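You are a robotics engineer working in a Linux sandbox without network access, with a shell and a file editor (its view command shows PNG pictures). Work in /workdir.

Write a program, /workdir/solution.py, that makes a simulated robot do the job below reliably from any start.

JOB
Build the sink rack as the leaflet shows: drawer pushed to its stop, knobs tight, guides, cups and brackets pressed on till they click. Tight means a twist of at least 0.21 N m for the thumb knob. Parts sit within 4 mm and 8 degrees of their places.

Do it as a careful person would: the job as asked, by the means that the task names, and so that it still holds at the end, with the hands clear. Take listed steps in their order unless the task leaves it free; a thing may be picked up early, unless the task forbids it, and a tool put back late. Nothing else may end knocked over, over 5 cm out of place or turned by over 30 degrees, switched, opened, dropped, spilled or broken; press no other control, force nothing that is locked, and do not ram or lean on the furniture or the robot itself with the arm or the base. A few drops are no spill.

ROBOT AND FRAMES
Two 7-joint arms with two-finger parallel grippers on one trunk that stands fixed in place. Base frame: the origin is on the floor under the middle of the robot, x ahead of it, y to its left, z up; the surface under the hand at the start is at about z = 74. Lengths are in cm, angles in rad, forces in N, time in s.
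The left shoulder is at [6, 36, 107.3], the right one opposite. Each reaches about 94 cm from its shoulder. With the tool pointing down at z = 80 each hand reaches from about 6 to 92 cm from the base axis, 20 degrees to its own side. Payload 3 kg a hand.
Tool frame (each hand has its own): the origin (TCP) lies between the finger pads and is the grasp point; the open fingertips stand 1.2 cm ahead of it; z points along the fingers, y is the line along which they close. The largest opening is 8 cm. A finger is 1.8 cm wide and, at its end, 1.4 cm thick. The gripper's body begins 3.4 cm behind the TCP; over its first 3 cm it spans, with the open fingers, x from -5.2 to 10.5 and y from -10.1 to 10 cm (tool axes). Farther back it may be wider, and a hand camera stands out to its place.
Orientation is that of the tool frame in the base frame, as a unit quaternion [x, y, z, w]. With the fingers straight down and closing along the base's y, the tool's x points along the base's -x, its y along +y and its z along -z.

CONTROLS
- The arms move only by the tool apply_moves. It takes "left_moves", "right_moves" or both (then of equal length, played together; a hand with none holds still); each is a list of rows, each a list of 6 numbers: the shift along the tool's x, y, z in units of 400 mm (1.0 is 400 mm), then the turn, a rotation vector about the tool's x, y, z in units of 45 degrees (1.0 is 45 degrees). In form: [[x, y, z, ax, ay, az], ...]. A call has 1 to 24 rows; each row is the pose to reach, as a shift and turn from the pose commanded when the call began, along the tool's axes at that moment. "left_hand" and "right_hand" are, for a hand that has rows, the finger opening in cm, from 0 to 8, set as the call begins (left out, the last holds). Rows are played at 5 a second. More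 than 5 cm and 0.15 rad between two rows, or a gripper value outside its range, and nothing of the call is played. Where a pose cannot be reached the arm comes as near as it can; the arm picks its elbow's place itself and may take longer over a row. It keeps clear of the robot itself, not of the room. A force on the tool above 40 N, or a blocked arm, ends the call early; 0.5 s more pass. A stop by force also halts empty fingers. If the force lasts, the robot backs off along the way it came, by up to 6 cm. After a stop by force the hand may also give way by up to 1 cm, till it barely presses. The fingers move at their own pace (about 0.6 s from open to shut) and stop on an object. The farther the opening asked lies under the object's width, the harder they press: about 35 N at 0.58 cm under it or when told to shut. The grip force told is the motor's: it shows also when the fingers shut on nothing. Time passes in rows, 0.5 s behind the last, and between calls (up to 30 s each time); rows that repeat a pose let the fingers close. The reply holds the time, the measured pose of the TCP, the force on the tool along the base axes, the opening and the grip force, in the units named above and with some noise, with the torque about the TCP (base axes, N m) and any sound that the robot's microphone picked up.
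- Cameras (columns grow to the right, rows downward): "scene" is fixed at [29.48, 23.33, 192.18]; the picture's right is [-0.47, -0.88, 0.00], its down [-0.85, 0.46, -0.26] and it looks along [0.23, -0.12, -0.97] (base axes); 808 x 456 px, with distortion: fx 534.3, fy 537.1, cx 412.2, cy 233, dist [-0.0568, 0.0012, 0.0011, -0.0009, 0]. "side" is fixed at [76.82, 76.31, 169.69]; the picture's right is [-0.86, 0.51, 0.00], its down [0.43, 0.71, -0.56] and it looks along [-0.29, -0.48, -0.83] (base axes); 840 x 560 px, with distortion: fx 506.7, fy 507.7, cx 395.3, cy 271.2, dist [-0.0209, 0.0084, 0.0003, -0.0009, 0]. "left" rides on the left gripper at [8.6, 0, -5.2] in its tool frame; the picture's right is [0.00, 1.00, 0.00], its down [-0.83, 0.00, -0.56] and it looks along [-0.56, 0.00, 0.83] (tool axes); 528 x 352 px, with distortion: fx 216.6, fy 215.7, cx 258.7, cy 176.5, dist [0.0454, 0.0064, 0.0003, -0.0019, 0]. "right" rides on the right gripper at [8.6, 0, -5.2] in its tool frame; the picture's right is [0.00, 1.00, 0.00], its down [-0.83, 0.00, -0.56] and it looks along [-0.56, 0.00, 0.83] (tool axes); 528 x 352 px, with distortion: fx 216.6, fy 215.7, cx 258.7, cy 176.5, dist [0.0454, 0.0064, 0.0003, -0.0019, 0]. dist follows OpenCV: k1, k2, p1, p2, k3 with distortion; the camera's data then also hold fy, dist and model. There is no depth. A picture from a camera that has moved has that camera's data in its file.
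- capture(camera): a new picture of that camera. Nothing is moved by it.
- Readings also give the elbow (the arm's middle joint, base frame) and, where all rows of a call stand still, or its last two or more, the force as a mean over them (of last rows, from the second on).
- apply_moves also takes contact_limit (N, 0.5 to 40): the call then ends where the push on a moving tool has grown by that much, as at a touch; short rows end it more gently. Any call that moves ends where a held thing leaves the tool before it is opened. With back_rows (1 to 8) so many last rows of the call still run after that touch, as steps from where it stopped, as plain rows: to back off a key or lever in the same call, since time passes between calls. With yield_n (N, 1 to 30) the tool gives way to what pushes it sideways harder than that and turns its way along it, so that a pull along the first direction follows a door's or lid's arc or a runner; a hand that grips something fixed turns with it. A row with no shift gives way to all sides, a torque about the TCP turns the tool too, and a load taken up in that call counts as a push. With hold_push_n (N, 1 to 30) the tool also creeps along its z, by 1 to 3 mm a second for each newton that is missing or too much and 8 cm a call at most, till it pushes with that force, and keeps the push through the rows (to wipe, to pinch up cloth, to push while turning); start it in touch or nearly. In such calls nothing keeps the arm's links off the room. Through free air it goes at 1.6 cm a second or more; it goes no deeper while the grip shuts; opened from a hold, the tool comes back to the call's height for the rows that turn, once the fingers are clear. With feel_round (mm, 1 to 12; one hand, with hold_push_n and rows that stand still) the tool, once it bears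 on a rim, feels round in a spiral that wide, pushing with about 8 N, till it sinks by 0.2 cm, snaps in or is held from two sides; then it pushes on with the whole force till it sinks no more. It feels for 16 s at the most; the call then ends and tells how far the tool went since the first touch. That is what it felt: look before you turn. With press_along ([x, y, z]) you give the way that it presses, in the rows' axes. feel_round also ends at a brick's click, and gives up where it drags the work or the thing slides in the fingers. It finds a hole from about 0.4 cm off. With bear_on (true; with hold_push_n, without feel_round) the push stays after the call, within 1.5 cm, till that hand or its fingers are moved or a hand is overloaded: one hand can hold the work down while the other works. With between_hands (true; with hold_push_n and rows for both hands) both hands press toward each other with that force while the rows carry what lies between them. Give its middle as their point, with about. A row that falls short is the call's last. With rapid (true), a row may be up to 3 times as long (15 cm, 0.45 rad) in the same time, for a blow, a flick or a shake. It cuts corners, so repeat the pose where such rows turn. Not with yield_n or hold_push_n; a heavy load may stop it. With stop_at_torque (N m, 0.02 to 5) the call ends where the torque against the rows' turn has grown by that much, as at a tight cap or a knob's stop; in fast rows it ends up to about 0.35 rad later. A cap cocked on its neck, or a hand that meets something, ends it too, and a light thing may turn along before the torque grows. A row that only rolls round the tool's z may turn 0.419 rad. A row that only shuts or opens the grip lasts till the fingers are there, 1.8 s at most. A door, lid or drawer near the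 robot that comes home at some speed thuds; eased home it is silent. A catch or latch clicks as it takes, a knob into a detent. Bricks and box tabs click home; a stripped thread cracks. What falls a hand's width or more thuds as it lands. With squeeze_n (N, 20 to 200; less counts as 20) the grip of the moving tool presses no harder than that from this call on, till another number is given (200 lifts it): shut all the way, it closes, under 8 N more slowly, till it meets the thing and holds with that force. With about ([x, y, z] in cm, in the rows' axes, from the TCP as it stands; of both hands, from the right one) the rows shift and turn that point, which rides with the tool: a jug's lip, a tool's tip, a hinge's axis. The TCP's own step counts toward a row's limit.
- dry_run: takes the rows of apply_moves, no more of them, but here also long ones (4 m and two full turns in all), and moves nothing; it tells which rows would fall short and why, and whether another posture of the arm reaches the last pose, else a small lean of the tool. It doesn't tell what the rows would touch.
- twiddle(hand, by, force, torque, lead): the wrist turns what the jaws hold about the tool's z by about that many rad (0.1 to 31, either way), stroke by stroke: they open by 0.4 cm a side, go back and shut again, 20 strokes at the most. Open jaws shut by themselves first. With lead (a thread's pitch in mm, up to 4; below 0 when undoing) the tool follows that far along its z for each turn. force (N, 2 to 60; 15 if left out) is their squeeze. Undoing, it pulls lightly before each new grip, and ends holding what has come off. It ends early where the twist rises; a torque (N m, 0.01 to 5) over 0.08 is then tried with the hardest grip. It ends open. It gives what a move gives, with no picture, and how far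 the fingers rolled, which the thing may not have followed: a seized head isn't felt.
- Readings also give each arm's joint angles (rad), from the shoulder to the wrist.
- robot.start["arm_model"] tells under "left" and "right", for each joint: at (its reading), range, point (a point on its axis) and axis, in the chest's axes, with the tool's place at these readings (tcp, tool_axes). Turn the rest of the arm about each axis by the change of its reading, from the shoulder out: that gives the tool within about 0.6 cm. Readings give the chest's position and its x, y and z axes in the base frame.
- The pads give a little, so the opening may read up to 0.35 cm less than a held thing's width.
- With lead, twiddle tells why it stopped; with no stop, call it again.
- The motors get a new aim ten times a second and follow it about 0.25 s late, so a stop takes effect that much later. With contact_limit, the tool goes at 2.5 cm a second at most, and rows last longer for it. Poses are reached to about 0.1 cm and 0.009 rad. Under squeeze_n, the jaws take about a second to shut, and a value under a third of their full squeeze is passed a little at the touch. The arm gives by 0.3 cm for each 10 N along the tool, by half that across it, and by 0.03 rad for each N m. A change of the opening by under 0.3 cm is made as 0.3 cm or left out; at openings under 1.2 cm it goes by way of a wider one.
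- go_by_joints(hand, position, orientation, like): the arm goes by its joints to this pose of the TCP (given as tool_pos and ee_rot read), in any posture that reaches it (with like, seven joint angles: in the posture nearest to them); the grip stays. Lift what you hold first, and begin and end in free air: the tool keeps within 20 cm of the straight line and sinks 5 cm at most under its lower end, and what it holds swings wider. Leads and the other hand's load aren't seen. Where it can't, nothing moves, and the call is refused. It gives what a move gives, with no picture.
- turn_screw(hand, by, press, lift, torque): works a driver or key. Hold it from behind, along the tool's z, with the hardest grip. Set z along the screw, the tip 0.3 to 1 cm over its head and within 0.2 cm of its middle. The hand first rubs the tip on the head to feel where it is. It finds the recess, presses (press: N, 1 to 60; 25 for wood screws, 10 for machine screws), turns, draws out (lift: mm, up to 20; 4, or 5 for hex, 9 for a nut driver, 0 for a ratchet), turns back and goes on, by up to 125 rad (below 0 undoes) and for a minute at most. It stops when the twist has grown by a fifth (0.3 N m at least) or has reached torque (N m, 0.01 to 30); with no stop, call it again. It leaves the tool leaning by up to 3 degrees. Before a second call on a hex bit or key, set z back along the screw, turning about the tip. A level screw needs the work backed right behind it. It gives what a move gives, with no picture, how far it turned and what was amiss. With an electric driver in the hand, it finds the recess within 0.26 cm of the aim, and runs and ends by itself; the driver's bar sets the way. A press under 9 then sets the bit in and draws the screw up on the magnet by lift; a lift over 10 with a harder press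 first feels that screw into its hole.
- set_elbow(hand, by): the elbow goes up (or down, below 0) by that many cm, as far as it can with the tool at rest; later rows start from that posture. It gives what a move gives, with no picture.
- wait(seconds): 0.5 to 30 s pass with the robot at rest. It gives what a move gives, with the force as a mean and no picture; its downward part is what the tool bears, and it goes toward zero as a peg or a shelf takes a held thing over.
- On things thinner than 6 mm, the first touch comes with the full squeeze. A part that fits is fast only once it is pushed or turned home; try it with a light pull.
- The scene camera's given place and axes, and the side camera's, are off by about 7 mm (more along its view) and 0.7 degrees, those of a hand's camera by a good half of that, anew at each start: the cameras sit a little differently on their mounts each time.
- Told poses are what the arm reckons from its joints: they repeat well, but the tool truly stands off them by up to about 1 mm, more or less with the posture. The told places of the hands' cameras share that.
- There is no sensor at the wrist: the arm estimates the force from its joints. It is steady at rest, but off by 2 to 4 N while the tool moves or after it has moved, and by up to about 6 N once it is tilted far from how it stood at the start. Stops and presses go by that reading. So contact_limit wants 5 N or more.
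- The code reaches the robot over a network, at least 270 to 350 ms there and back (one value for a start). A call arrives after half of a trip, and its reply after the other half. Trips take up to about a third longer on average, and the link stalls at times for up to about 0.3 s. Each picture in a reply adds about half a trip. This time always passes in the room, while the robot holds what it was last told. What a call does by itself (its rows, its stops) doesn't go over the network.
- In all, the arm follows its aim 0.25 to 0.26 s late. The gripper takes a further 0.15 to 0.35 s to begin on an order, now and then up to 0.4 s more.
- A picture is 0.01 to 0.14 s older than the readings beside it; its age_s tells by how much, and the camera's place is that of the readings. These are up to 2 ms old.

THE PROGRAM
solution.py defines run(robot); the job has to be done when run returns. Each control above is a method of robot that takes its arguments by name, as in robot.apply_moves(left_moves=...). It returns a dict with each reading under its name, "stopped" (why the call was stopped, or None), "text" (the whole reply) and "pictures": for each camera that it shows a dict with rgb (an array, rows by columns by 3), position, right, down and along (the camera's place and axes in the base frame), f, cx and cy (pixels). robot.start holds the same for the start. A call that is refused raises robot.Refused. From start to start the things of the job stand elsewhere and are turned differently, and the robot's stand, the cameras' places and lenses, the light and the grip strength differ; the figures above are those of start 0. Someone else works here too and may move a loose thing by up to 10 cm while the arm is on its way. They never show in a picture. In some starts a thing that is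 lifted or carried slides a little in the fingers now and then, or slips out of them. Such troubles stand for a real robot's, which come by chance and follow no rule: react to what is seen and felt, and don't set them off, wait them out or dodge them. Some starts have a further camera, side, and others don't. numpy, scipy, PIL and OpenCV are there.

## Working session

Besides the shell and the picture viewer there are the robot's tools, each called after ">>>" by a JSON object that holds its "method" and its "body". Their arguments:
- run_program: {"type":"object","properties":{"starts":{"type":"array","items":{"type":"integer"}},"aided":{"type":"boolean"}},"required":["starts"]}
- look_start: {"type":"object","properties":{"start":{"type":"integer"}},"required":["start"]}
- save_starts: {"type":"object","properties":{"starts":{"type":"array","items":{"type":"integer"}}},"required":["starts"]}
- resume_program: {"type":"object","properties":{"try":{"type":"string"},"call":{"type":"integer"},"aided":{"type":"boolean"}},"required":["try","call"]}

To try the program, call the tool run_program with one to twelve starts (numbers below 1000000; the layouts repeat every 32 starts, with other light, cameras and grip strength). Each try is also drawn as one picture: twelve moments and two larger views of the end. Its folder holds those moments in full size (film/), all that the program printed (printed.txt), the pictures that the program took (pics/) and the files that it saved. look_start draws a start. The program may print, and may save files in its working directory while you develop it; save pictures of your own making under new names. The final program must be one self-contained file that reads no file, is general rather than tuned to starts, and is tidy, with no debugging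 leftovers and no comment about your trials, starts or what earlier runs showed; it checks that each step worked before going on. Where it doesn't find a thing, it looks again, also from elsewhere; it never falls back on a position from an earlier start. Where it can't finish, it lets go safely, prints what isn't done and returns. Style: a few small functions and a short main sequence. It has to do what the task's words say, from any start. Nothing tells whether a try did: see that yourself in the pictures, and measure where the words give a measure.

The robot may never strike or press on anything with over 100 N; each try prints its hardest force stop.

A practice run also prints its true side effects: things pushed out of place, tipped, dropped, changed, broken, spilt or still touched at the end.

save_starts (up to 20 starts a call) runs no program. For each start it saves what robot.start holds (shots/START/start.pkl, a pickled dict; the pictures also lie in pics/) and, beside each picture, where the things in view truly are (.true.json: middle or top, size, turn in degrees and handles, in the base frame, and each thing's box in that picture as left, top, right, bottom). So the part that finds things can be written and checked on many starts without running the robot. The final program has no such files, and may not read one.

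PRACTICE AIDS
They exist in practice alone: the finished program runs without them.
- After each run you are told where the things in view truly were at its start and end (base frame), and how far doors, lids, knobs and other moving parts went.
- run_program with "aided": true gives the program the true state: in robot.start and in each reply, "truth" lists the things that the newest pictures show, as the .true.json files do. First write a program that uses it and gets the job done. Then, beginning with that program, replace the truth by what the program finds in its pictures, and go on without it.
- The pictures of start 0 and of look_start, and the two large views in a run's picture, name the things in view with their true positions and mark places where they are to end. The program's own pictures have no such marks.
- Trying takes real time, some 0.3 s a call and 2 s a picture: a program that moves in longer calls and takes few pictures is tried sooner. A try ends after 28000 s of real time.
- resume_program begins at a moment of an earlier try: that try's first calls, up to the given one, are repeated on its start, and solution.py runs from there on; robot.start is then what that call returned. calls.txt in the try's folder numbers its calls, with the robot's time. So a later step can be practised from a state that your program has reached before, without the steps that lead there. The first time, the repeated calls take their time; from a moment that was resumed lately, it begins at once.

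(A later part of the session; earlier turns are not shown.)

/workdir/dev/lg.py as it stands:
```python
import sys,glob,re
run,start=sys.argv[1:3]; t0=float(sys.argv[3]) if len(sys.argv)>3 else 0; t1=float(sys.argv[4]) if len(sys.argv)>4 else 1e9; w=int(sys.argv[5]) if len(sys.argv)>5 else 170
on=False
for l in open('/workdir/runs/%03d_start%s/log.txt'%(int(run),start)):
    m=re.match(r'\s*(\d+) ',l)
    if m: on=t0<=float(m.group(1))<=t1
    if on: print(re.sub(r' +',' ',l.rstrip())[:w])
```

```bash
cd /workdir && cat src/g_hold.py
```

```text
# ------------------------------------------------------------------ choosing grips

HANDOVER = 3.0


def loosely(grip):
    """The grip as it is for letting go."""
    return replace(grip, play=max(0.3, (1.4 - grip.width) / 2), give=0.02)


def fitted_in(grip, pose, relief, points):
    """The grip, if need be narrower or shallower, so that the hand has room round a thing in that pose."""
    tool, best = pose @ grip.pose, replace(grip, cost=np.inf)
    for trial, extra in ((grip, 0), (replace(grip, play=min(grip.play, 0.4)), 1.2)):
        back = max(0, 0.1 - relief.headroom(carry(tool, hand_skin(trial.width, trial.opening)), relief.top)) / -tool[2, 2]
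        room = back <= grip.give and outside(trial.boxes(), carry(inv(backed(tool, back + 0.25)), points))
        cost = grip.cost + extra + 4 * back + 4 * max(0, 0.7 - room) + 1 + tool[2, 2]
        if room > (0.12 if extra else 0.3) and cost < best.cost:
            best = replace(trial, pose=backed(grip.pose, back), cost=cost, give=grip.give - back)
        if room > 0.5 and back < 0.2:
            break
    return best


def weigh_grips(arms, thing, grips, world):
    """Each grip as it suits the thing among those of the world, and its cost for each arm; endless where there is no way."""
    others = [other for other in world if other is not thing]
    relief = Relief(others, arms[0].shop.ground)
    points = np.vstack([carry(other.pose, other.kind.shape.points) for other in others])
    points = points[np.argsort(np.linalg.norm(points - thing.middle, axis=1))[:2500]]
    tools = thing.pose @ np.array([grip.pose for grip in grips])
    costs, upright = np.full((len(arms), len(grips)), np.inf), tools[:, 2, 2] < -0.6
    upright[upright] = relief.headroom(carry(backed(tools[upright], 6), hand_skin(WIDEST, WIDEST)[::2]), relief.near) > 0
    for arm, row in zip(arms, costs) if upright.any() else ():
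        stages = np.vstack([tools[upright], backed(tools[upright], 6), raised(tools[upright], 10)])
        row[upright] = arm.costs(stages, relief)[0].reshape(3, -1).max(0)
    grips = [fitted_in(grip, thing.pose, relief, points) if reached else grip for grip, reached in zip(grips, np.isfinite(costs).any(0))]
    return grips, costs + [grip.cost for grip in grips]


def grip_of(arm):
    return loosely(replace(arm.grip, pose=inv(arm.hold), cost=0))


def place_costs(arm, place):
    """What it costs to fit the load as it is held, for each of its like poses."""
    kind, grip = arm.load.kind, grip_of(arm)
    grips = [replace(grip, pose=same @ grip.pose, cost=0 if grip.fits else np.inf) for same in kind.alike]
    return weigh_grips([arm], Thing(kind, place), grips, arm.shop.things)[1][0]


def pass_costs(kind, grip, least_room=0.15):
    """What it costs to pass the part from that grip to each grip of the other hand."""
    room = box_gaps(loosely(grip).boxes(), np.array([other.boxes() for other in kind.grips]),
                    inv(grip.pose) @ np.array([other.pose for other in kind.grips]))
    return np.where(room > least_room, HANDOVER + 4 * np.maximum(0, 0.7 - room) + [other.cost for other in kind.grips], np.inf)


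@functools.cache
def all_pass_costs(kind):
    rows = {family: pass_costs(kind, grip, 0.18) for family, grip in {grip.family: grip for grip in kind.grips}.items()}
    return np.array([rows[grip.family] for grip in kind.grips])


def costs_to_go(shop, kind, place, world):
    """For each arm and each grip: the least cost of getting the part, so held, to its place."""
    fitting = [loosely(grip) for grip in kind.grips if grip.fits]
    costs, families = weigh_grips(shop.arms, Thing(kind, place), fitting, world)[1], np.array([grip.family for grip in fitting])
    direct = to_go = np.array([costs[:, families == grip.family].min(1, initial=np.inf) for grip in kind.grips]).T
    for _ in range(3 * np.isinf(direct).any()):
        to_go = np.minimum(direct, (all_pass_costs(kind) + to_go[::-1, None]).min(2))
    return to_go


def best_pick(arms, thing, world, to_go=0, grips=None):
    """The cost, arm and grip of the best way to take the thing, by its own grips or by those given."""
    grips, costs = weigh_grips(arms, thing, grips or thing.kind.grips, world)
    side, k = np.unravel_index((costs + to_go + arms[0].shop.whims(costs)).argmin(), costs.shape)
    return (costs + to_go)[side, k], arms[side], grips[k]


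# ------------------------------------------------------------------ holding

HELD = np.array([0.15, 0.06, 0.12, 0.025, 0.04, 0.02])
SLID = np.array([0.45, 0, 0.45, 0, 0.14, 0])


def tool_basis(tool, thing):
    """Turns steps along and about the tool's axes into steps of the thing about its middle."""
    basis = np.kron(np.eye(2), tool[:3, :3])
    basis[:3, 3:] = np.cross(tool[:3, :3].T, thing.middle - tool[:3, 3]).T
    return basis


def load_seen(arm, views):
    """The load as the views show it in the fingers: where it was, slid a little or, if neither agrees with them, slid far."""
    def fitted(pose):
        thing = Thing(kind, pose)
        return np.sqrt(fit(thing, views, others, HELD, basis) * max(0, judge.score(thing.pose))), thing

    kind, tool, others, views = arm.load.kind, arm.pose, arm.shop.things, [view.of_load() for view in views]
    held = Thing(kind, tool @ arm.hold)
    basis, judge = tool_basis(tool, held), Judge(kind, held.middle, views, others, margin=2.5)
    stayed, slid = fitted(held.pose), fitted(judge.climb(held.pose, SLID, 50, basis)[1])
    if max(stayed[0], slid[0]) < 0.33:
        poses = [tool @ shift(x, 0, z) @ turn(Y, angle) @ arm.hold for x in (-0.8, 0, 0.8) for z in (-0.8, 0, 0.8, 1.6) for angle in range(-120, 121, 10)]
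        slid = best_of([slid, *(fitted(judge.climb(pose, SLID, 50, basis)[1]) for pose in sorted(poses, key=judge.score)[-3:])])
    has_slid = slid[0] > max(0.3, 1.15 * stayed[0] + 0.02)
    DEBUG and print('  held', arm.side, len(views), round(arm.width, 2), np.round([stayed[0], slid[0]], 2), *((twist(inv(tool) @ t[1].pose @ inv(arm.hold)) * [1, 1, 1, 57, 57, 57]).round(2) for t in (stayed, slid)[:1 + int(has_slid)]), 'SLID' * int(has_slid))
    return (slid if has_slid else stayed)[1]


def strayed(thing, pose):
    """How far any point of the thing is from where it would be in that pose."""
    corners = thing.kind.shape.corners
    return np.linalg.norm(carry(thing.pose, corners) - carry(pose, corners), axis=1).max()


def see_load(arm, views):
    """Corrects by the views how the load sits in the fingers; returns by how much."""
    seen = load_seen(arm, views)
    change = strayed(seen, arm.pose @ arm.hold)
    arm.load.pose, arm.hold = seen.pose, inv(arm.pose) @ seen.pose
    return change


def creep(arm, goal, step=0.5, limit=12):
    """Moves gently to the goal; tells whether it got there without a touch."""
    stopped = arm.play(between(arm.pose, goal, step) + [goal], contact_limit=limit)['stopped']
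    DEBUG and stopped and print('  touch', np.round(gap(arm.pose, goal), 2), arm.reading('wrist_force'), stopped[-60:])
    return not stopped


def clasp(arm, thing, grip):
    """Moves in from in front of the grip and closes the fingers on the thing. A shallow grip goes as deep as it can."""
    goal = thing.pose @ grip.pose
    arm.slide(backed(goal, 2.8), 1.2, opening=grip.opening)
    if not (creep(arm, goal) if grip.give > 0.3 else creep(arm, backed(goal, 0.6)) and creep(arm, backed(goal, -0.25), 0.12, 7)):
        arm.slide(backed(arm.pose, 0.12))
    for _ in range(2):
        short = -(inv(goal) @ arm.pose)[2, 3]
        if short > min(grip.give, 0.3) + 0.2 or not arm.play([arm.pose] * 3, 0)['stopped']:
            break
    DEBUG and print('  clasp', arm.side, grip.width, arm.width, arm.reading('grasp_force'), arm.reading('wrist_force'), round(short, 2))
    if not -min(0.4, grip.width / 2) < arm.width - grip.width < 0.15 or arm.reading('grasp_force') < 20:
        arm.play([arm.pose] * 2, grip.opening)
        arm.slide(backed(goal, 6), 1)
        raise Trouble(f'the {arm.side} hand did not get hold of the {thing.kind.name}')
    arm.load, arm.grip, arm.hold = thing, grip, inv(backed(grip.pose, short))


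def let_go(arm):
    """Opens the fingers; the load stays where it is."""
    load, arm.load = arm.load, None
    load.pose = arm.pose @ arm.hold
    if not arm.other.load:
        arm.shop.things.append(load)
    arm.play([arm.pose] * 2, loosely(arm.grip).opening)


def press(arm, force, poses=(), rows=12, **options):
    """Pushes straight down with that force, and keeps the push through the poses."""
    reply = arm.play([arm.pose] * rows + list(poses), hold_push_n=force, press_along=(-arm.pose[2, :3]).tolist(), **options)
    DEBUG and print('  press', force, options, brief(reply))
    return reply


def come_before(arm, thing, grip, views):
    """Brings the open hand in front of the grip, and corrects the thing's pose by a last picture."""
    arm.travel(backed(thing.pose @ grip.pose, 6), WIDEST)
    view, before, others = capture(arm), thing.pose, arm.shop.without(thing)
    worth = merit(Thing(thing.kind, before), [view], others)
    DEBUG and print('  front', round(worth, 2))
    if worth < DOUBTFUL:
        raise Trouble(f'the {thing.kind.name} has moved')
    merit(thing, views + [view], others, thing.kind.slack(before) * (0.5, 0.5, 0.3, 0.1, 0.1, 0.5))
    DEBUG and print('  shift', np.round(gap(before, thing.pose), 2))


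def pick_up(shop, thing, views, to_go=0):
    """Lifts the thing that the views show; returns the arm that holds it."""
    cost, arm, grip = best_pick(shop.arms, thing, shop.things, to_go)
    DEBUG and print('pick', thing.kind.name, thing.middle.round(1), arm.side, grip.pose[:3, 3].round(1), grip.width, grip.play, round(cost, 1), round(grip.cost, 1), round(grip.give, 2), (thing.pose @ grip.pose)[:3, 2].round(2))
    if np.isinf(cost):
        raise Trouble(f'there is no way to take the {thing.kind.name}')
    come_before(arm, thing, grip, views)
    clasp(arm, thing, grip)
    shop.things.remove(thing)
    arm.slide(raised(arm.pose, 2.5), 0.6)
    arm.slide(raised(arm.pose, 3))
    DEBUG and load_seen(arm, [capture(arm)])
    return arm


# ------------------------------------------------------------------ moving things to where they can be taken

EASY, AWKWARD = 4.5, 6.0


def open_places(arm, world):
    """Poses in which the arm can lay its load on a flat, free part of the table, and their costs; the roomiest first."""
    shop, kind, shape = arm.shop, arm.load.kind, arm.load.kind.shape
    relief, spots = Relief(world, shop.ground), RANDOM.uniform((30, -70), (85, 80), (100000, 2))
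    room = Relief.CELL * cv2.distanceTransform((relief.top < TABLE + 0.5).astype(np.uint8), cv2.DIST_L2, 3)
    spots = spots[(Relief.under(spots, room) > shape.radius / 2) & shop.on_table(spots, 7 if kind.spin is None else 11)][:5000]
    ways = np.array([turn(Z, yaw) @ rest @ same for rest in kind.rests for same in kind.alike for yaw in range(0, 360, 15)])
    upright = -(ways @ inv(arm.hold))[:, 2, 2]
    poses = ways[RANDOM.choice(np.flatnonzero(upright >= upright.max() - 0.05), len(spots))] @ shift(-shape.middle)
    floors = Relief.under(spots, relief.top)
    poses[:, :3, 3] += np.c_[spots, floors - carry(poses, shape.corners)[..., 2].min(1)]
    points = carry(poses, RANDOM.uniform(shape.corners.min(0), shape.corners.max(0), (400, 3)))
    touching, cramped = (Relief.under(points, layer).max(1) > floors + 0.05 for layer in (relief.near, relief.wide))
    costs = 30 * cramped + Relief.under(spots, relief.crowding) + np.linalg.norm(spots - shop.base.middle[:2], axis=1) / 12
    free = np.flatnonzero(~touching)[np.argsort(costs[~touching])[:900]]
    costs = costs[free] + (arm.costs(poses[free] @ inv(arm.hold), relief)[0] if len(free) else 0)
    best = {tuple(spots[k] // 4): (cost, poses[k]) for cost, k in sorted(zip(costs, free), reverse=True) if cost < np.inf}
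    return sorted(best.values(), key=lambda place: place[0])


def put_down(arm, later=(), to_go=0, clear_of=None):
    """Lays the load where it is easily taken again, also among the things as they will stand later,
    and where it leaves a hand room at the thing that it is to keep clear of."""
    def suits(pose):
        fits = np.isfinite(weigh_grips([arm], Thing(kind, raised(pose, 0.2)), [grip_of(arm)], shop.things)[1]).all()
        return fits and (not clear_of or can_get(shop.imagined([*shop.things, Thing(kind, pose)]), clear_of))

    shop, kind = arm.shop, arm.load.kind
    places = ((cost / 3 + min(50, best_pick(shop.arms, Thing(kind, pose), later or shop.things, to_go)[0]), pose)
              for cost, pose in open_places(arm, [*shop.things, *later]) if suits(pose))
    for _, pose in sorted(itertools.islice(places, 14), key=lambda place: place[0])[:3]:
        DEBUG and print('put down', kind.name, pose[:3, 3].round(1))
        tool = pose @ inv(arm.hold)
        arm.travel(raised(tool, 2.5))
        if not (creep(arm, raised(tool, 0.6)) and creep(arm, raised(tool, -1.8), 0.15, 6)):
            let_go(arm)
            return arm.withdraw(6)
    raise Trouble(f'there is no room to lay the {kind.name} down')


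def pins(thing, spot):
    """Grips that press with shut fingers on the top of the thing at that spot."""
    height = Relief.under(spot[:2] + np.vstack([circle(0.4), circle(0.9)]), Relief([thing], np.zeros(Relief.SIZE)).top).max()
    upright = turn(Z, np.degrees(np.arctan2(*thing.pose[1::-1, 1])))
    grips = [grip for yaw in range(0, 180, 30)
             for grip in pinch(np.r_[spot[:2], height], -Z, (upright @ turn(Z, yaw))[:3, 1], 0, leaning(20, 35), play=0, give=0.15)]
    return [replace(grip, pose=inv(thing.pose) @ grip.pose) for grip in grips]


def crest(thing):
    """The middle of the highest part of the thing's top, near its middle."""
    spots = thing.middle[:2] + np.vstack([circle(radius) for radius in (0.3, 0.6, 0.9, 1.2, 1.5)])
    heights = Relief.under(spots, Relief([thing], np.zeros(Relief.SIZE)).top)
    return spots[heights > heights.max() - 0.2].mean(0)


def bear_on(arm, tool):
    """Brings the shut fingers down on what stands under that pose; tells whether they bear on it."""
    arm.slide(backed(tool, 2.8), 1.2, opening=0)
    return creep(arm, raised(tool, 0.7)) and not creep(arm, raised(tool, -0.5), 0.15, 6)


def free_ways(shop, thing, others):
    """Shifts by which the thing can slide without meeting anything, rolling or nearing the table's edge; the shortest first."""
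    relief, points = Relief(others, shop.ground), carry(thing.pose, thing.kind.shape.points)
    axis = None if thing.kind.spin is None else thing.pose[:3, :3] @ thing.kind.spin

    def caught(way):
        return (Relief.under(points + way, relief.top) > points[:, 2] + 0.3).mean()

    def free(way):
        rolls = axis is not None and abs(axis[2]) < 0.8 and abs(np.cross(axis, way)[2]) > 1
        return not rolls and caught(way) <= caught(0) * (np.linalg.norm(way) < 2.5) and shop.on_table(points + way, 2.5).all()

    headings = [pose[:3, 0] for pose in turns(Z, 24) if all(pose[:3, 0] @ heading < 0.7 for heading in thing.stuck)]
    for distance in range(1, 23):
        headings = [heading for heading in headings if free(distance * heading)]
        if distance in (2, 4, 6, 9, 13, 17, 22):
            yield from sorted((distance * heading for heading in headings), key=lambda way: Relief.under(thing.middle + way, relief.crowding))[:8]


def plan_drag(shop, thing, wanted):
    """The arm, the pin and the shift that draw the thing to the nearest place that is wanted, or None."""
    others = shop.without(thing)
    grips, costs = weigh_grips(shop.arms, thing, pins(thing, crest(thing)), shop.things)
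    for way in free_ways(shop, thing, others) if np.isfinite(costs).any() else ():
        moved = [Thing(thing.kind, shift(way * part) @ thing.pose) for part in (0.35, 0.7, 1)]
        goal = laid_flat(moved[-1], others)[0]
        total = costs + (sum(weigh_grips(shop.arms, stage, grips, others)[1] for stage in moved) if wanted(goal) else np.inf)
        if np.isfinite(total).any():
            side, k = np.unravel_index((total + shop.whims(total)).argmin(), total.shape)
            return shop.arms[side], grips[k], way
    return None


def drag(thing, views, arm, pin, way):
    """Draws the thing along the table under the shut fingers; returns views of where it then is."""
    DEBUG and print('drag', thing.kind.name, thing.middle.round(1), way.round(1), (thing.pose @ pin.pose)[:3, 2].round(2))
    come_before(arm, thing, pin, views)
    origin, stopped = thing.middle, False
    if bear_on(arm, thing.pose @ pin.pose):
        start = arm.pose
        stopped = press(arm, 7, between(start, shift(way) @ start, 0.35), 3)['stopped']
        thing.pose = shift(*(arm.pose - start)[:2, 3], 0) @ thing.pose
    arm.withdraw(6)
    views = scrutinise(arm.shop, thing)
    if stopped or (thing.middle - origin) @ way < 0.3 * way @ way:
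        thing.stuck.append(unit(way))
    return views


def scrutinise(shop, thing):
    """Looks closely at the thing and corrects its pose and those of its neighbours; returns the views."""
    views = inspect(shop.handiest_arm(thing.middle), thing)
    if not views:
        shop.forget(thing)
        raise Trouble(f'the {thing.kind.name} is not where it was')
    for other in shop.without(thing):
        if np.linalg.norm(other.middle - thing.middle) < other.kind.shape.radius + thing.kind.shape.radius + 3 and not other.fitted:
            (settle if other.kind in COUNTS else refit)(other, views, shop.without(other))
    return views


def ease(shop, thing, *gone):
    """The cost of the easiest grip on the thing, once those others are gone."""
    return best_pick(shop.arms, thing, shop.without(thing, *gone))[0]


def way_out(shop, thing):
    """A drag that makes the thing easy to take, or at least possible, or else brings it nearer; None if it needs none or has none."""
    cost = ease(shop, thing)
    wishes = [lambda goal, bar=bar: ease(shop, goal, thing) < bar for bar in (EASY, 2 * AWKWARD) if cost > bar + 1.5]
    if np.isinf(cost) and shop.reach(thing.middle) > FULL_REACH:
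        wishes += [lambda goal, gain=gain: shop.reach(goal.middle) < shop.reach(thing.middle) - gain for gain in (4, 1)]
    return next(filter(None, (plan_drag(shop, thing, wish) for wish in wishes)), None)


def is_handy(shop, thing):
    return ease(shop, thing) < AWKWARD


def can_get(shop, thing):
    """Whether a hand can take the thing, if need be after dragging it."""
    return ease(shop, thing) < np.inf or bool(way_out(shop, thing))


def hindrance(shop, thing, test=can_get):
    """The smallest loose part without which the thing would pass the test, or None."""
    near = [other for other in shop.without(thing) if other.kind in COUNTS and not other.fitted and within(26, thing.middle)(other.middle)]
    near.sort(key=lambda other: other.kind.shape.radius)
    return next((other for other in near if ease(shop, other) < np.inf and test(shop.imagined(shop.without(other)), thing)), None)


def free_up(shop, thing):
    """Looks at the thing and, while no grip on it is easy, drags it clear or takes a neighbour away. Returns views of it."""
    views = scrutinise(shop, thing)
    for _ in range(4):
        plan = way_out(shop, thing)
        hemmed_in = (thing.stuck or not plan) and np.isinf(ease(shop, thing))
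        if other := hemmed_in and hindrance(shop, thing, is_handy if plan else can_get):
            put_down(pick_up(shop, other, scrutinise(shop, other)), finished(shop), clear_of=thing)
            views = scrutinise(shop, thing)
        elif plan:
            views = drag(thing, views, *plan)
        else:
            thing.stuck.clear()
            break
    return views


def take(shop, things, to_go):
    """Takes the handiest of the things by a grip that leads to its place; returns the arm that holds it."""
    def effort(thing):
        cost = best_pick(shop.arms, thing, shop.things, to_go)[0]
        plan = np.isinf(cost) and way_out(shop, thing)
        freed = Thing(thing.kind, shift(plan[2]) @ thing.pose) if plan else thing
        return shop.whims(0) + (cost if cost < np.inf else 30 + min(20, ease(shop, freed, thing)))

    for _ in range(3):
        thing = min(things, key=effort)
        views = free_up(shop, thing)
        cost, _, grip = best_pick(shop.arms, thing, shop.things, to_go)
        if np.isfinite(cost) and grip.cost < max(AWKWARD, ease(shop, thing) + 2):
            break
        put_down(pick_up(shop, thing, views), to_go=to_go)
    return pick_up(shop, thing, views, to_go)


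# ------------------------------------------------------------------ passing from hand to hand

def meeting(giver, grip):
    """Poses of the two tools, low over an open part of the table, in which the other hand can take the load by that grip; or None."""
    shop, taker, count = giver.shop, giver.other, 12000
    tools = np.tile(SAME, (count, 1, 1))
    tools[:, :3, :3] = Rotation.random(count, random_state=RANDOM).as_matrix()
    tools[:, :3, 3] = RANDOM.uniform((42, -30, 84), (72, 36, 108), (count, 3))
    pairs = np.stack([tools, tools @ giver.hold @ grip.pose], axis=1)
    ahead = pairs[:, :, :3, 2]
    inward = ahead[..., 1] * -np.sign([giver.pivots[0, 1], taker.pivots[0, 1]])
    pairs = pairs[((inward > 0.1) & (ahead[..., 2] < 0.15) & (ahead[..., 0] > -0.5)).all(1) & shop.on_table(tools[:, :3, 3], 10)][:1000]
    relief, spot = shop.relief(), pairs[:, 0, :3, 3]
    costs = (spot[:, 2] - TABLE) / 6 + Relief.under(spot, relief.crowding) / 3 + np.maximum(0, 22 - Relief.under(spot, shop.table)) / 4
    for way, count in ((0, 60), (13, 8)):
        joints = []
        for arm, goals in zip((giver, taker), backed(pairs, way).swapaxes(0, 1)):
            strain, postures = arm.costs(goals, relief)
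            costs = costs + strain + np.linalg.norm(postures - arm.joints, axis=1) / 10
            costs[relief.headroom(carry(goals, arm.outline()[::3]), relief.wide) < 2] = np.inf
            joints.append(postures)
        costs[giver.arm_gaps(*joints) < 2] = np.inf
        best = np.argsort(costs)[:count]
        pairs, costs = pairs[best], costs[best]
    DEBUG and print('  meeting', np.isfinite(costs).sum(), costs.min().round(1), pairs[costs.argmin(), 0, :3, 3].round(), pairs[costs.argmin(), :, :3, 2].round(2).tolist())
    pairs = list(pairs[np.isfinite(costs)])
    return next(itertools.chain((pair for pair in pairs if giver.way_to(pair[0], 0).miss < 1), pairs), None)


def hand_over(giver, grip, tools):
    """Passes the load to the other hand, which takes it by that grip."""
    taker, load, waiting = giver.other, giver.load, backed(tools[1], 13)
    with contextlib.suppress(Blocked):
        taker.travel(waiting, WIDEST, 2)
    stops = [backed(tools[0], way) for way in (0, 6, 13)]
    giver.travel(next((stop for stop in stops if giver.way_to(stop, 2).clear), stops[-1]), None, 2)
    if gap(taker.pose, waiting)[0] > 1:
        taker.travel(waiting, WIDEST, 2)
    giver.slide(tools[0])
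    try:
        taker.slide(backed(tools[1], 6))
        see_load(giver, [capture(giver), capture(taker)])
        hands_meet = np.isinf(pass_costs(load.kind, grip_of(giver), -0.05)[load.kind.grips.index(grip)])
        if hands_meet or gap(load.pose @ grip.pose, tools[1])[1] > 25:
            raise Trouble(f'the {load.kind.name} has slid in the fingers')
        clasp(taker, load, grip)
        let_go(giver)
        giver.withdraw(7)
        see_load(taker, [capture(taker), capture(giver)])
    finally:
        (giver if taker.load else taker).withdraw(6.5)


def fetch(shop, kind, place):
    """Gets a part of that kind into a hand that can fit it; returns that arm, and which of its like poses the part is to take."""
    in_the_way = [thing for thing in shop.loose(kind) if within(3.5, Thing(kind, place).middle)(thing.middle) and thing.middle[2] > place[2, 3] - 5]
    to_go = costs_to_go(shop, kind, place, shop.without(*in_the_way))
    if np.isinf(to_go).all():
        raise Trouble(f'no hand can reach the place of the {kind.name}')
    arm = shop.holder or take(shop, in_the_way or shop.loose(kind), to_go)
    for _ in range(6):
        direct, onward = place_costs(arm, place), pass_costs(kind, grip_of(arm)) + to_go[shop.arms.index(arm.other)]
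        DEBUG and print('  options', arm.side, direct.min().round(1), onward.min().round(1), onward.argmin())
        better = (kind.grips[k] for k in np.argsort(onward + shop.whims(onward))[:8] if onward[k] < direct.min())
        grip, tools = next(((grip, tools) for grip in better if (tools := meeting(arm, grip)) is not None), (None, None))
        if grip:
            hand_over(arm, grip, tools)
            arm = arm.other
        elif np.isfinite(direct).any():
            return arm, kind.alike[direct.argmin()]
        else:
            break
    put_down(arm, to_go=to_go)
    raise Trouble(f'that grip on the {kind.name} does not take it to its place')
```

```bash
cd /workdir && cat src/f_stock.py && cat src/e_look.py
```

```text
# ------------------------------------------------------------------ taking stock

def table_top(views):
    """Map of how far inside the table's edge each spot is."""
    def steps(brightness):
        return np.convolve(brightness, np.repeat([1, -1], 8), 'same')

    bright, top = plan(views, 'pale', TABLE) > 0.45, np.zeros(Relief.SIZE, np.uint8)
    front, depth = steps(bright.mean(1))[10:250].argmax() + 10, int(TABLE_DEPTH / Relief.CELL)
    sides = steps(bright[front:front + depth // 2].mean(0))
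    top[front:front + depth, sides[:Relief.SIZE[1] // 2].argmax():sides[:-10].argmin()] = 1
    return Relief.CELL * (cv2.distanceTransform(top, cv2.DIST_L2, 3) - cv2.distanceTransform(1 - top, cv2.DIST_L2, 3))


def cloths(views):
    """Heights of the cloths on the table."""
    cloth = (plan(views, 'blue', TABLE + 1) + plan(views, 'red', TABLE + 1) > 0.35).astype(np.uint8)
    cloth = cv2.morphologyEx(cloth, cv2.MORPH_CLOSE, np.ones((3, 3)))
    cloth &= cv2.dilate(cv2.erode(cloth, np.ones((19, 19))), np.ones((49, 49)))
    return TABLE + np.minimum(4, 1.5 * Relief.CELL * cv2.distanceTransform(cloth, cv2.DIST_L2, 3))


def likeliest(kind, poses, views, others):
    """The merit and pose of a big thing that stands level near one of the poses."""
    judge = Judge(kind, carry(np.array(poses), kind.shape.middle).mean(0), views, others, 5, 10)
    best = np.argsort([judge.score(pose) for pose in poses])[-3:]
    things = [Thing(kind, judge.climb(poses[k], kind.spread(poses[k]) * ALONG_TABLE / 2, 50)[1]) for k in best]
    return best_of((merit(thing, views, others, kind.slack(thing.pose) * (2, 2, 0, 0, 0, 1)), thing.pose) for thing in things)


def relocate(thing, views, others):
    """The merit and pose of a big thing that stands where it stood, or has been pushed somewhat with all that is fitted on it."""
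    poses = [shift(x, y, 0) @ thing.pose @ turn(Z, yaw) for x in range(-12, 13, 2) for y in range(-12, 13, 2) for yaw in range(-24, 25, 8)]
    stayed, apart_from_it = Thing(thing.kind, thing.pose), [other for other in others if not (other.fitted and thing.fitted)]
    return best_of([(1.1 * refit(stayed, views, others), stayed.pose), likeliest(thing.kind, poses, views, apart_from_it)])


def furnish(shop, kind, poses, views):
    """Adds a tray or the leaflet, which stands near one of the poses."""
    worth, pose = likeliest(kind, poses, views, shop.things)
    if worth:
        shop.things.append(Thing(kind, pose))


def behind(base):
    """Where the leaflet may stand."""
    return [shift(base.middle[0] + x, base.middle[1] + y, TABLE) @ turn(Z, yaw) @ LEAFLET.rests[0]
            for x in np.arange(14, 31, 1.5) for y in np.arange(-9, 10, 1.5) for yaw in range(-105, -74, 6)]


def beneath(part):
    """Where the tray under a part may lie."""
    return [shift(part.middle[0] + x, part.middle[1] + y, TABLE) @ turn(Z, -90) for x in range(-17, 6, 2) for y in range(-13, 10, 2)]


def survey(shop, forward, sideways, distance, slants):
    """Pictures of the whole table."""
    views = []
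    for arm, columns in zip(shop.arms, sideways):
        for k, y in enumerate(columns):
            for x in forward[::(-1) ** k]:
                views += look(arm, (x, y, TABLE), distance, 1, slants)
    return views


def calibrate(arm):
    """Finds how the hand's camera really sits, from pictures of the base; returns these."""
    base, others = arm.shop.base, arm.shop.without(arm.shop.base)
    for _ in range(3):
        views = look(arm, carry(base.pose, [(u, v, 2) for u, v in STUDS]), 19, 5, (8, 30, 48))
        for reach in (1, 1.5, 1):
            trial, arm.camera_fix, agreement = Thing(BASE, base.pose), SAME, 0
            for _ in range(2 * (len(views) > 3)):
                trial.pose[2, 3] = TABLE
                agreement = fit(trial, views, others, BASE.slack(base.pose) * (reach, reach, 0.2, 0.5, 0.5, reach), camera_spread=CAMERA_SLACK)
            DEBUG and print(arm.side, len(views), round(agreement, 2), (twist(arm.camera_fix) * [1, 1, 1, 57, 57, 57]).round(2), trial.middle.round(2))
            if agreement > 0.33:
                base.pose = trial.pose
                return views
        arm.camera_fix = SAME
        inspect(arm, base)
    raise Trouble(f'the {arm.side} camera cannot be calibrated')


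def within(distance, middle):
    return lambda spot: np.linalg.norm((spot - middle)[:2]) < distance


def close_views(arm, thing, count=2, farther=0, had=(), slants=SLANTS):
    """Pictures of the thing; a free other hand takes those that this one cannot."""
    points, views = carry(thing.pose, thing.kind.shape.points[::len(thing.kind.shape.points) // 14]), []
    for taker in (arm,) if arm.shop.holder else (arm, arm.other):
        if len(views) < count:
            views += look(taker, points, 10 + thing.kind.shape.radius + farther, count - len(views), slants, [thing], [*had, *views])
    return views


def inspect(arm, thing):
    """Looks closely at a loose thing, or for it round its place, and corrects its pose. Returns the views that show it."""
    shop, kind = arm.shop, thing.kind
    for count, farther in ((2, 0), (2, 10), (3, 0)):
        views = close_views(arm, thing, count, farther)
        worth, pose = search(kind, views, shop.without(thing), within(14, thing.middle), [thing.pose])
        DEBUG and print('inspect', kind.name, thing.middle.round(1), len(views), round(worth, 2), pose is None or np.round(gap(pose, thing.pose), 1))
        moved = worth > DOUBTFUL and np.linalg.norm(carry(pose, kind.shape.middle) - thing.middle)
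        if worth > DOUBTFUL:
            thing.pose = pose
        if worth > SURE and moved < 3 and not farther:
            return views
        if worth < DOUBTFUL and farther:
            break
    return []


def gather(shop, kind, views, closely, leads=()):
    """Adds what the views show of the missing things of that kind."""
    refuted = []
    while shop.missing(kind) and len(refuted) < 3:
        worth, pose = search(kind, views, shop.things, lambda spot: shop.at_hand(spot) and not any(near(spot) for near in refuted), leads)
        DEBUG and print('gather', kind.name, round(worth, 2), pose is None or carry(pose, kind.shape.middle).round(1))
        if worth < DOUBTFUL:
            return
        thing, leads = Thing(kind, pose), ()
        shop.things.append(thing)
        if closely and not inspect(shop.handiest_arm(thing.middle), thing):
            shop.things.remove(thing)
            refuted.append(within(3, carry(pose, kind.shape.middle)))


def find_loose_parts(shop, views, sure):
    """Adds the missing parts that the views show, and looks closely at all but those that it is sure of."""
    for kind in COUNTS:
        gather(shop, kind, views, False)
    for kind in COUNTS:
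        for thing in shop.loose(kind):
            if thing not in sure and not inspect(shop.handiest_arm(thing.middle), thing):
                shop.things.remove(thing)
        gather(shop, kind, views, True)


def review(shop):
    """Surveys the table closely, and finds anew the trays and the loose parts that are no longer where they were."""
    forward = np.arange(RANDOM.uniform(36, 46), 92, 16)
    sideways = np.array([(14, 31, 48, 65), (2, -15, -32, -49)]) + RANDOM.uniform(-6, 6)
    views = survey(shop, forward, sideways, 21, (5, 15, 28))
    for thing in [thing for kind in COUNTS for thing in shop.loose(kind)]:
        if merit(Thing(thing.kind, thing.pose), views, shop.without(thing)) < DOUBTFUL:
            DEBUG and print('review: gone', thing.kind.name, thing.middle.round(1))
            shop.things.remove(thing)
    for tray in shop.all(DRAWER_TRAY) + shop.all(SHELF_TRAY):
        worth, pose = relocate(tray, views, shop.without(tray))
        DEBUG and print('review: tray', round(worth, 2), pose is None or np.round(gap(pose, tray.pose), 1))
        if worth > DOUBTFUL:
            tray.pose = pose
    find_loose_parts(shop, views, list(shop.things))


def look_again(shop, kind):
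    """Looks for a missing thing round and under where one was last seen, then all over the table. It may now lie askew."""
    if kind in shop.last_seen:
        last, relief = shop.last_seen.pop(kind), shop.relief()
        kind.leans = kind.leans or [turn(axis, side * 8) for axis in (X, Y) for side in SIDES]
        last.pose = raised(last.pose, -relief.headroom(carry(last.pose, kind.shape.points), relief.top))
        shop.things.append(last)
        ring = last.middle + np.c_[circle(5, sides=8), np.zeros(8)]
        views = look(shop.handiest_arm(last.middle), ring, 22 + kind.shape.radius / 2, 4, (10, 25, 40), [last])
        shop.things.remove(last)
        gather(shop, kind, views, True, [last.pose])
    if shop.missing(kind):
        review(shop)


def find_big_parts(shop):
    """Surveys the table, if need be again from elsewhere, till the big parts are found; returns the views."""
    views = []
    for offset in (0, 7, -7):
        views += survey(shop, np.add((50, 76), offset), np.add(((12, 35, 58), (10, -15, -40)), offset), 33, (10, 22))
        shop.table = table_top(views)
        for kind in (BASE, DRAWER, POST, SHELF, CUP):
            gather(shop, kind, views, False)
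        if not any(map(shop.missing, (BASE, DRAWER, POST, SHELF))):
            break
    for kind in filter(shop.missing, (BASE, DRAWER, SHELF)):
        raise Trouble(f'the {kind.name} is nowhere to be seen')
    return views


def take_stock(shop):
    """Finds all the parts and the things round them, and calibrates the cameras."""
    shop.things, shop.known = [], False
    overview = find_big_parts(shop)
    views, cloth = list(overview), cloths(overview)
    base = shop.base
    furnish(shop, LEAFLET, behind(base), views)
    base.fitted, shop.known, shop.ground = True, True, np.maximum(cloth, TABLE + 4)
    for arm in shop.arms[::-1]:
        views += calibrate(arm)
    shop.things = shop.without(*shop.all(CUP))
    furnish(shop, DRAWER_TRAY, beneath(shop.all(DRAWER)[0]), views)
    furnish(shop, SHELF_TRAY, beneath(shop.all(SHELF)[0]), views)
    for thing in shop.without(base):
        (settle if thing.kind in COUNTS else refit)(thing, views, shop.without(thing))
    shop.table, shop.ground = table_top(overview), cloths(overview)
    find_loose_parts(shop, views, shop.without(*shop.all(DRAWER)))


CAMERA_SLACK = np.repeat([0.25, 0.005], 3)
DEBUG = 0


# ------------------------------------------------------------------ looking

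SLANTS = (20, 34, 48)


def capture(arm):
    return View(arm, arm.shop.call('capture', camera=arm.side)['pictures'][arm.side])


def vantages(arm, points, distance, slants, left_out):
    """Tool poses from which the camera looks at the points, the lines of sight, and the cost of each."""
    middle, relief, in_sight = points.mean(0), arm.shop.relief(), arm.shop.relief(*left_out)
    headings, rolls = (range(0, 360, 20), (0, 180)) if arm.other.load else (range(0, 360, 30), (0,))
    cameras = np.array([shift(middle) @ turn(Z, heading) @ turn(X, 180 - slant) @ shift(0, 0, -distance * stretch) @ turn(Z, roll)
                        for heading, slant, stretch, roll in itertools.product(headings, slants, (1, 1.25, 1.55, 1.95), rolls)])
    tools, eyes = cameras @ inv(MOUNT), cameras[:, :3, 3]
    costs, joints = arm.costs(tools, relief)
    costs += 2.5 * (np.linalg.norm(eyes - middle, axis=1) / distance - 1)
    if arm.other.load:
        for kind, pose in ((hand_kind(round(arm.other.width, 1)), arm.other.pose), (arm.other.load.kind, arm.other.pose @ arm.other.hold)):
            costs += [5 * kind.shape.hides(carry(inv(pose), points), carry(inv(pose), eye)).mean() for eye in eyes]
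        costs[arm.gaps(joints) < 3.2] = np.inf
    costs[relief.headroom(carry(tools, arm.outline()), relief.wide) < 1.5] = np.inf
    rays = unit(eyes[:, None] - points)
    sights = points[:, None] + rays[:, :, None] * np.arange(1.5, distance, 0.5)[:, None]
    costs += 5 * (in_sight.headroom(sights, in_sight.top) < -0.3).mean(1)
    return tools, unit(eyes - middle), costs


def look(arm, points, distance, count, slants=SLANTS, left_out=(), had=()):
    """Pictures of the points from several sides, other than those of the views already had."""
    points, views = np.atleast_2d(points), []
    tools, lines, costs = vantages(arm, points, distance, slants, left_out)

    def likeness(line):
        return 6 * np.maximum(0, 1 - np.linalg.norm(lines - line, axis=1) / 0.85)

    costs += sum(likeness(unit(view.eye - points.mean(0))) for view in had)
    for _ in range(count + 5):
        if len(views) == count or not np.isfinite(costs).any():
            break
        best = np.argmin(costs + np.linalg.norm(twist(inv(arm.pose) @ tools)[:, 3:], axis=1) * 0.4)
        try:
            arm.travel(tools[best], None if arm.load else WIDEST)
            views.append(capture(arm))
        except Blocked as trouble:
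            print(trouble)
        costs += likeness(lines[best])
        costs[best] = np.inf
    return views


class Shop:
    """The robot, its arms and what is known of the things on the table."""

    def __init__(self, robot):
        self.robot, self.readings, self.things = robot, dict(robot.start), []
        self.arms = [Arm(self, 'left'), Arm(self, 'right')]
        self.known, self.table, self.ground = False, None, np.full(Relief.SIZE, TABLE, np.float32)
        self.clicks, self.pops, self.setbacks, self.last_seen = 0, 0, 0, {}

    def call(self, name, **arguments):
        """Gives an order to the robot; counts the catches heard to take or to let go, and notices a load that is lost."""
        try:
            reply = getattr(self.robot, name)(**arguments)
        except self.robot.Refused as refusal:
            raise Blocked(f'the robot refused: {refusal}') from refusal
        self.readings.update(reply)
        heard = ''.join(line for line in reply.get('text', '').splitlines() if line.startswith('heard'))
        self.clicks += heard.count('snap')
        self.pops += heard.count('pop')
        if 'left the tool' in (reply.get('stopped') or ''):
            self.call('wait', seconds=1.5)
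        for arm in self.arms:
            if arm.load and arm.width < min(arm.grip.width / 2, 0.6):
                lost, arm.load = Thing(arm.load.kind, arm.pose @ arm.hold), None
                self.last_seen[lost.kind] = lost
                raise Trouble(f'the {lost.kind.name} has left the {arm.side} hand')
        return reply

    @property
    def base(self):
        return self.all(BASE)[0]

    @property
    def wall(self):
        """How far ahead the wall behind the table is, at the least."""
        return TABLE_DEPTH + (30 if self.table is None else Relief.CORNER[0] + Relief.CELL * (self.table.max(1) > 0).argmax())

    @property
    def holder(self):
        return next((arm for arm in self.arms if arm.load), None)

    def move_rack(self, change):
        for thing in self.things:
            if thing.fitted:
                thing.pose = change @ thing.pose

    def imagined(self, things, way=np.zeros(3)):
        """The shop as it would be with those things, and with the rack shifted that way."""
        shop = copy.copy(self)
        shop.things = [replace(thing) if thing.fitted else thing for thing in things]
        shop.move_rack(shift(way))
        return shop

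    def missing(self, kind):
        """How many things of that kind are not accounted for."""
        return COUNTS[kind] - len(self.all(kind)) - any(arm.load and arm.load.kind is kind for arm in self.arms)

    def whims(self, costs):
        """Random extra costs that grow with each setback, so that a step is tried in new ways."""
        return RANDOM.random(np.shape(costs)) * 1.5 * self.setbacks

    def forget(self, thing):
        self.things.remove(thing)
        self.last_seen[thing.kind] = thing

    def all(self, kind):
        return [thing for thing in self.things if thing.kind is kind]

    def without(self, *left_out):
        return [thing for thing in self.things if thing not in left_out]

    def relief(self, *left_out):
        return Relief(self.without(*left_out) if self.known else [UNSEEN], self.ground)

    def loose(self, kind):
        return [thing for thing in self.all(kind) if not thing.fitted]

    def on_table(self, spot, margin):
        return Relief.under(spot, self.table) > margin

    def drawn_in(self, spots):
        """The spots of a way, drawn in from the table's edges except near its ends."""
        inner = Relief.CORNER + Relief.CELL * np.argwhere(self.table > 17)
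        leeway = 1.2 * np.linalg.norm(spots[:, None] - spots[[0, -1]], axis=2).min(1, keepdims=True)
        return np.clip(np.clip(spots, inner.min(0), inner.max(0)), spots - leeway, spots + leeway)

    def reach(self, spot):
        """How far out the nearer arm has to reach for the spot."""
        return min(arm.reach(spot) for arm in self.arms)

    def at_hand(self, spot):
        return self.on_table(spot, -1.5) and self.reach(spot) < 95

    def handiest_arm(self, spot):
        return min(self.arms, key=lambda arm: abs(arm.reach(spot) - EASY_REACH))
```

```bash
cd /workdir/dev && python lg.py 30 97 0 420 200 | grep -v "^ *[0-9]* \(left\|right\) " | head -70; awk '$2>1095 && $2<1260' ../runs/030_start97/trace.txt | cut -c1-150
```

```text
 55 gather base 0.53 [55.1 -1.5 75.9]
 55 gather drawer 1.17 [ 58. -23.3 77.6]
 55 gather post 0.77 [44.9 42.5 81.1]
 55 gather post 0.68 [44.8 23.4 81. ]
 55 gather post 0.66 [45. 35.9 81.1]
 55 gather post 0.57 [ 33.4 -17.8 78.7]
 55 gather shelf 0.93 [56.7 32.8 76.1]
 55 gather cup 0.71 [ 44.7 -17.9 77.5]
 55 gather cup 0.61 [38.8 -9.6 77. ]
 125 inspect base [55.1 -1.5 75.9] 2 0.83 [4.8 4.4]
 133 inspect base [55.8 3.2 76. ] 2 0.89 [0.1 0. ]
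 144 inspect base [55.8 3.3 75.9] 3 0.7 [0.6 1. ]
 202 gather cup 0.96 [ 44.5 -18.4 76.9]
 202 gather cup 0.95 [38.8 -9.7 76.4]
 202 gather rod 0.9 [ 44.6 -35.8 75.1]
 202 gather bracket 1.15 [ 51.5 -43.4 74.6]
 202 gather bracket 0.96 [ 67.9 -49.8 74.8]
 202 gather knob 1.1 [41.4 55.9 75.4]
 202 gather knob 0.86 [31.6 30.8 75.4]
 202 gather knob 0.82 [36.3 4.3 75.4]
 202 gather knob 0.8 [42.2 42. 75.8]
 202 gather guide 1.01 [ 70.1 -32.6 74.5]
 202 gather guide 1.09 [ 71. -22.8 74.5]
 246 inspect drawer [ 57.7 -23.9 77.3] 2 1.23 [0.1 0. ]
 253 inspect cup [ 44.5 -18.4 76.9] 2 0.91 [0.3 1.2]
 270 inspect cup [38.8 -9.7 76.4] 2 0.82 [0.2 6.5]
 282 inspect rod [ 44.6 -35.8 75.1] 2 0.94 [0.3 0.6]
 295 inspect bracket [ 51.5 -43.4 74.6] 2 1.11 [0.3 1. ]
 304 inspect bracket [ 67.9 -49.8 74.8] 2 1.29 [0.2 0.8]
 318 inspect knob [41.4 55.9 75.4] 2 0.98 [0.2 0.4]
 331 inspect knob [31.6 30.8 75.4] 2 1.05 [0.2 0.5]
 340 inspect knob [36.3 4.3 75.4] 2 0.95 [0. 0.4]
 348 inspect knob [42.2 42. 75.8] 2 1.05 [0.1 0.8]
 362 inspect guide [ 70.1 -32.6 74.5] 2 0.76 [0.1 6.2]
 379 inspect guide [ 71. -22.8 74.5] 2 0.81 [0.2 7.5]
 382 CHECKPOINT 0 136
 400 inspect guide [ 70. -32.6 74.4] 2 0.84 [0.1 1. ]
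 400 drag guide [ 70. -32.7 74.5] [-0. -6. 0.] [ 0. -0. -1.]
 407 front 1.01
 407 shift [0.02 0.11]
 414 touch [0.52 0.23] [-0.3 0.3 1. ] ose now lies on the row's line, as far along as the tool got
 419 press 7 {}
481 1099.1 apply_moves left 21 [34.92, -22.37, 92.19] [0.929, 0.367, -0.036, -0.026] [0.817, 0.525, 0.319, 1.744, -0.113, 0.955, -1.222] [-0.1, 1.5, -
482 1102.8 apply_moves left 14 [37.36, -24.24, 91.61] [0.864, -0.5, -0.042, -0.025] [0.634, 0.702, 0.576, 1.553, -0.396, 1.107, -2.876] [-1.4, 0.6, 0.
484 1112.6 apply_moves left 13 [45.03, 15.4, 86.5] [0.998, 0.0, 0.056, 0.002] [0.157, 0.077, 0.307, 2.656, -0.229, 0.318, -2.464] [1.2, -0.3, -1.4] 7.
486 1118.2 apply_moves left 21 [53.59, 17.28, 91.89] [0.151, 0.977, -0.146, 0.046] [0.103, 0.098, 0.239, 2.429, 0.511, 0.525, -0.4] [-0.8, 1.1, 0.0] 7
487 1122.0 apply_moves left 15 [59.23, 18.48, 86.12] [-0.682, 0.686, -0.177, -0.179] [0.131, 0.365, 0.11, 2.203, 0.84, 0.632, 1.093] [1.1, 1.2, -2.8] 
489 1125.2 apply_moves left 9 [71.5, 13.28, 91.06] [-0.261, 0.964, -0.014, -0.053] [0.288, 0.654, 0.035, 1.522, 0.068, 1.04, 0.808] [-0.4, 2.9, -0.6] 
491 1128.6 apply_moves left 9 [80.05, 32.38, 104.06] [0.002, 0.999, 0.0, -0.052] [0.026, 0.796, 0.04, 0.935, -0.023, 1.517, 0.054] [-0.1, 0.9, -0.8] 7
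493 1131.4 apply_moves left 7 [73.45, 32.34, 86.4] [0.002, 0.999, 0.0, -0.054] [0.023, 0.688, 0.038, 1.587, -0.023, 0.976, 0.063] [0.2, 1.9, -2.6] 7.9
495 1134.0 apply_moves left 6 [57.42, 32.36, 86.47] [-0.003, 0.998, 0.0, -0.057] [0.021, 0.288, 0.047, 2.262, -0.007, 0.705, 0.079] [0.4, 1.5, -1.6] 7
497 1136.4 apply_moves left 5 [44.24, 32.43, 86.48] [0.002, 0.986, 0.001, -0.165] [0.021, 0.075, 0.063, 2.548, 0.026, 0.848, 0.059] [-0.2, 2.2, -0.1] 
499 1138.9 apply_moves left 6 [44.24, 49.4, 86.53] [0.0, 0.986, -0.002, -0.169] [-0.175, 0.124, -0.129, 2.48, -0.106, 0.867, -0.223] [0.1, -1.5, 1.8] 
501 1141.5 apply_moves left 6 [60.25, 49.35, 86.51] [-0.002, 0.986, 0.0, -0.165] [-0.145, 0.483, -0.082, 1.915, -0.038, 1.07, -0.197] [-1.7, 0.4, -1.6
503 1144.0 apply_moves left 6 [76.29, 49.34, 86.54] [0.003, 0.986, 0.0, -0.166] [-0.143, 1.031, -0.056, 0.946, -0.012, 1.494, -0.182] [-0.9, 1.6, -1.1
505 1146.8 apply_moves left 7 [80.06, 49.32, 104.02] [-0.001, 0.998, 0.001, -0.055] [-0.154, 0.892, -0.044, 0.768, 0.012, 1.59, -0.18] [-1.3, 0.0, -2.
507 1150.3 apply_moves left 9 [73.39, 66.49, 86.44] [-0.002, 0.998, 0.001, -0.055] [-0.361, 0.911, -0.082, 1.192, 0.021, 1.141, -0.422] [-0.4, 1.1, -0
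509 1152.9 apply_moves left 6 [57.39, 66.43, 86.42] [-0.001, 0.998, 0.001, -0.055] [-0.408, 0.475, -0.12, 1.963, 0.0, 0.801, -0.515] [0.4, 0.5, -0.4] 
511 1155.5 apply_moves left 6 [41.51, 66.43, 86.37] [0.003, 0.999, -0.001, -0.052] [-0.492, 0.176, -0.199, 2.452, -0.051, 0.597, -0.653] [-0.1, 0.8, -
513 1160.7 apply_moves right 19 [41.41, 3.34, 86.33] [0.003, 0.999, 0.0, -0.054] [1.604, 0.438, -0.778, 2.213, 0.574, 0.766, 0.419] [0.1, -0.7, 0.3] 7
515 1163.8 apply_moves right 9 [59.76, 2.59, 86.49] [0.491, 0.855, 0.083, -0.146] [1.164, 0.766, -0.731, 1.712, 0.986, 1.063, 1.016] [-0.8, -2.1, 0.3]
517 1167.8 apply_moves right 13 [71.58, 1.29, 91.02] [-0.258, 0.964, -0.015, -0.053] [0.85, 1.026, -0.614, 1.007, 0.52, 1.358, -0.206] [-0.3, -1.0, 0.
519 1170.7 apply_moves right 6 [73.71, -14.58, 86.5] [-0.258, 0.965, -0.015, -0.053] [0.798, 0.937, -0.686, 1.365, 0.564, 1.155, -0.489] [-1.2, -0.4, 
521 1173.5 apply_moves right 7 [55.46, -15.75, 90.96] [-0.259, 0.965, -0.014, -0.05] [1.264, 0.375, -0.888, 2.176, 0.365, 0.862, -0.387] [0.1, -1.2, -
523 1176.1 apply_moves right 6 [41.63, -14.54, 86.46] [-0.259, 0.965, -0.013, -0.05] [1.546, 0.108, -0.979, 2.606, 0.171, 0.586, -0.105] [0.7, -0.4, -
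525 1178.7 apply_moves right 6 [44.18, -30.11, 86.57] [-0.257, 0.952, -0.042, -0.162] [1.346, 0.182, -1.129, 2.548, 0.077, 0.838, -0.394] [-0.1, -0.7,
527 1181.2 apply_moves right 6 [60.11, -30.17, 86.41] [-0.255, 0.952, -0.044, -0.165] [0.922, 0.639, -0.84, 1.965, 0.37, 1.089, -0.642] [-1.4, -0.4, 0
529 1183.8 apply_moves right 6 [76.16, -30.15, 86.53] [-0.254, 0.953, -0.045, -0.161] [0.525, 1.068, -0.7, 1.101, 0.447, 1.447, -0.611] [-0.3, -1.7, -
531 1186.5 apply_moves right 7 [79.96, -30.64, 104.12] [0.002, 0.999, 0.001, -0.053] [0.428, 0.911, -0.73, 0.902, 0.546, 1.595, -0.122] [-0.8, -2.0, 1
533 1189.1 apply_moves right 6 [80.2, -47.69, 103.96] [-0.001, 0.999, 0.001, -0.054] [0.164, 0.979, -0.74, 0.778, 0.562, 1.641, -0.332] [-0.5, -1.2, 1
535 1191.8 apply_moves right 7 [73.35, -47.58, 86.48] [-0.001, 0.999, 0.001, -0.053] [0.438, 0.902, -0.792, 1.515, 0.651, 1.122, -0.515] [-0.8, -0.1, 
537 1194.4 apply_moves right 6 [57.43, -47.57, 86.43] [-0.001, 0.998, -0.002, -0.055] [0.74, 0.539, -0.956, 2.196, 0.579, 0.82, -0.613] [1.1, -0.7, -0
539 1196.8 apply_moves right 5 [44.26, -47.56, 86.53] [0.0, 0.986, 0.002, -0.167] [1.023, 0.367, -1.246, 2.491, 0.342, 0.901, -0.522] [-0.1, -1.6, 0.4
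541 1223.0 apply_moves left 12 [46.47, 29.77, 91.91] [-0.002, 0.992, 0.0, -0.124] [-0.044, -0.035, 0.183, 2.508, 0.052, 0.915, 0.106] [-0.4, 1.6, -1.8
543 1227.7 apply_moves left 17 [46.7, 32.47, 91.42] [0.86, 0.495, -0.107, 0.061] [-0.009, -0.077, 0.035, 2.601, 0.316, 0.766, -2.316] [0.2, 0.6, -2.9]
545 1232.5 apply_moves left 4 [48.49, 35.44, 100.2] [0.866, 0.5, 0.002, -0.001] [-0.058, -0.278, 0.072, 2.566, 0.021, 0.85, -2.094] [0.4, 0.8, -0.8] 7
547 1237.8 apply_moves left 20 [43.28, 28.64, 101.28] [-0.257, 0.959, -0.029, -0.117] [-0.309, -0.354, 0.429, 2.538, 0.304, 1.152, 0.449] [-2.8, 1.0, 
549 1248.5 apply_moves left 4 [46.23, 30.38, 91.83] [-0.258, 0.958, -0.035, -0.12] [-0.344, -0.066, 0.438, 2.548, 0.23, 0.871, 0.449] [-0.5, 0.2, -1.8
551 1254.0 apply_moves left 21 [47.9, 29.81, 91.53] [0.913, 0.389, -0.115, -0.036] [-0.243, 0.005, 0.372, 2.471, 0.065, 0.901, -2.253] [-0.2, 0.6, -1.
552 1256.2 apply_moves left 7 [48.25, 29.84, 91.4] [0.993, 0.001, -0.118, 0.001] [-0.234, 0.019, 0.368, 2.461, 0.033, 0.897, -3.028] [-0.1, 0.1, -1.6]
```

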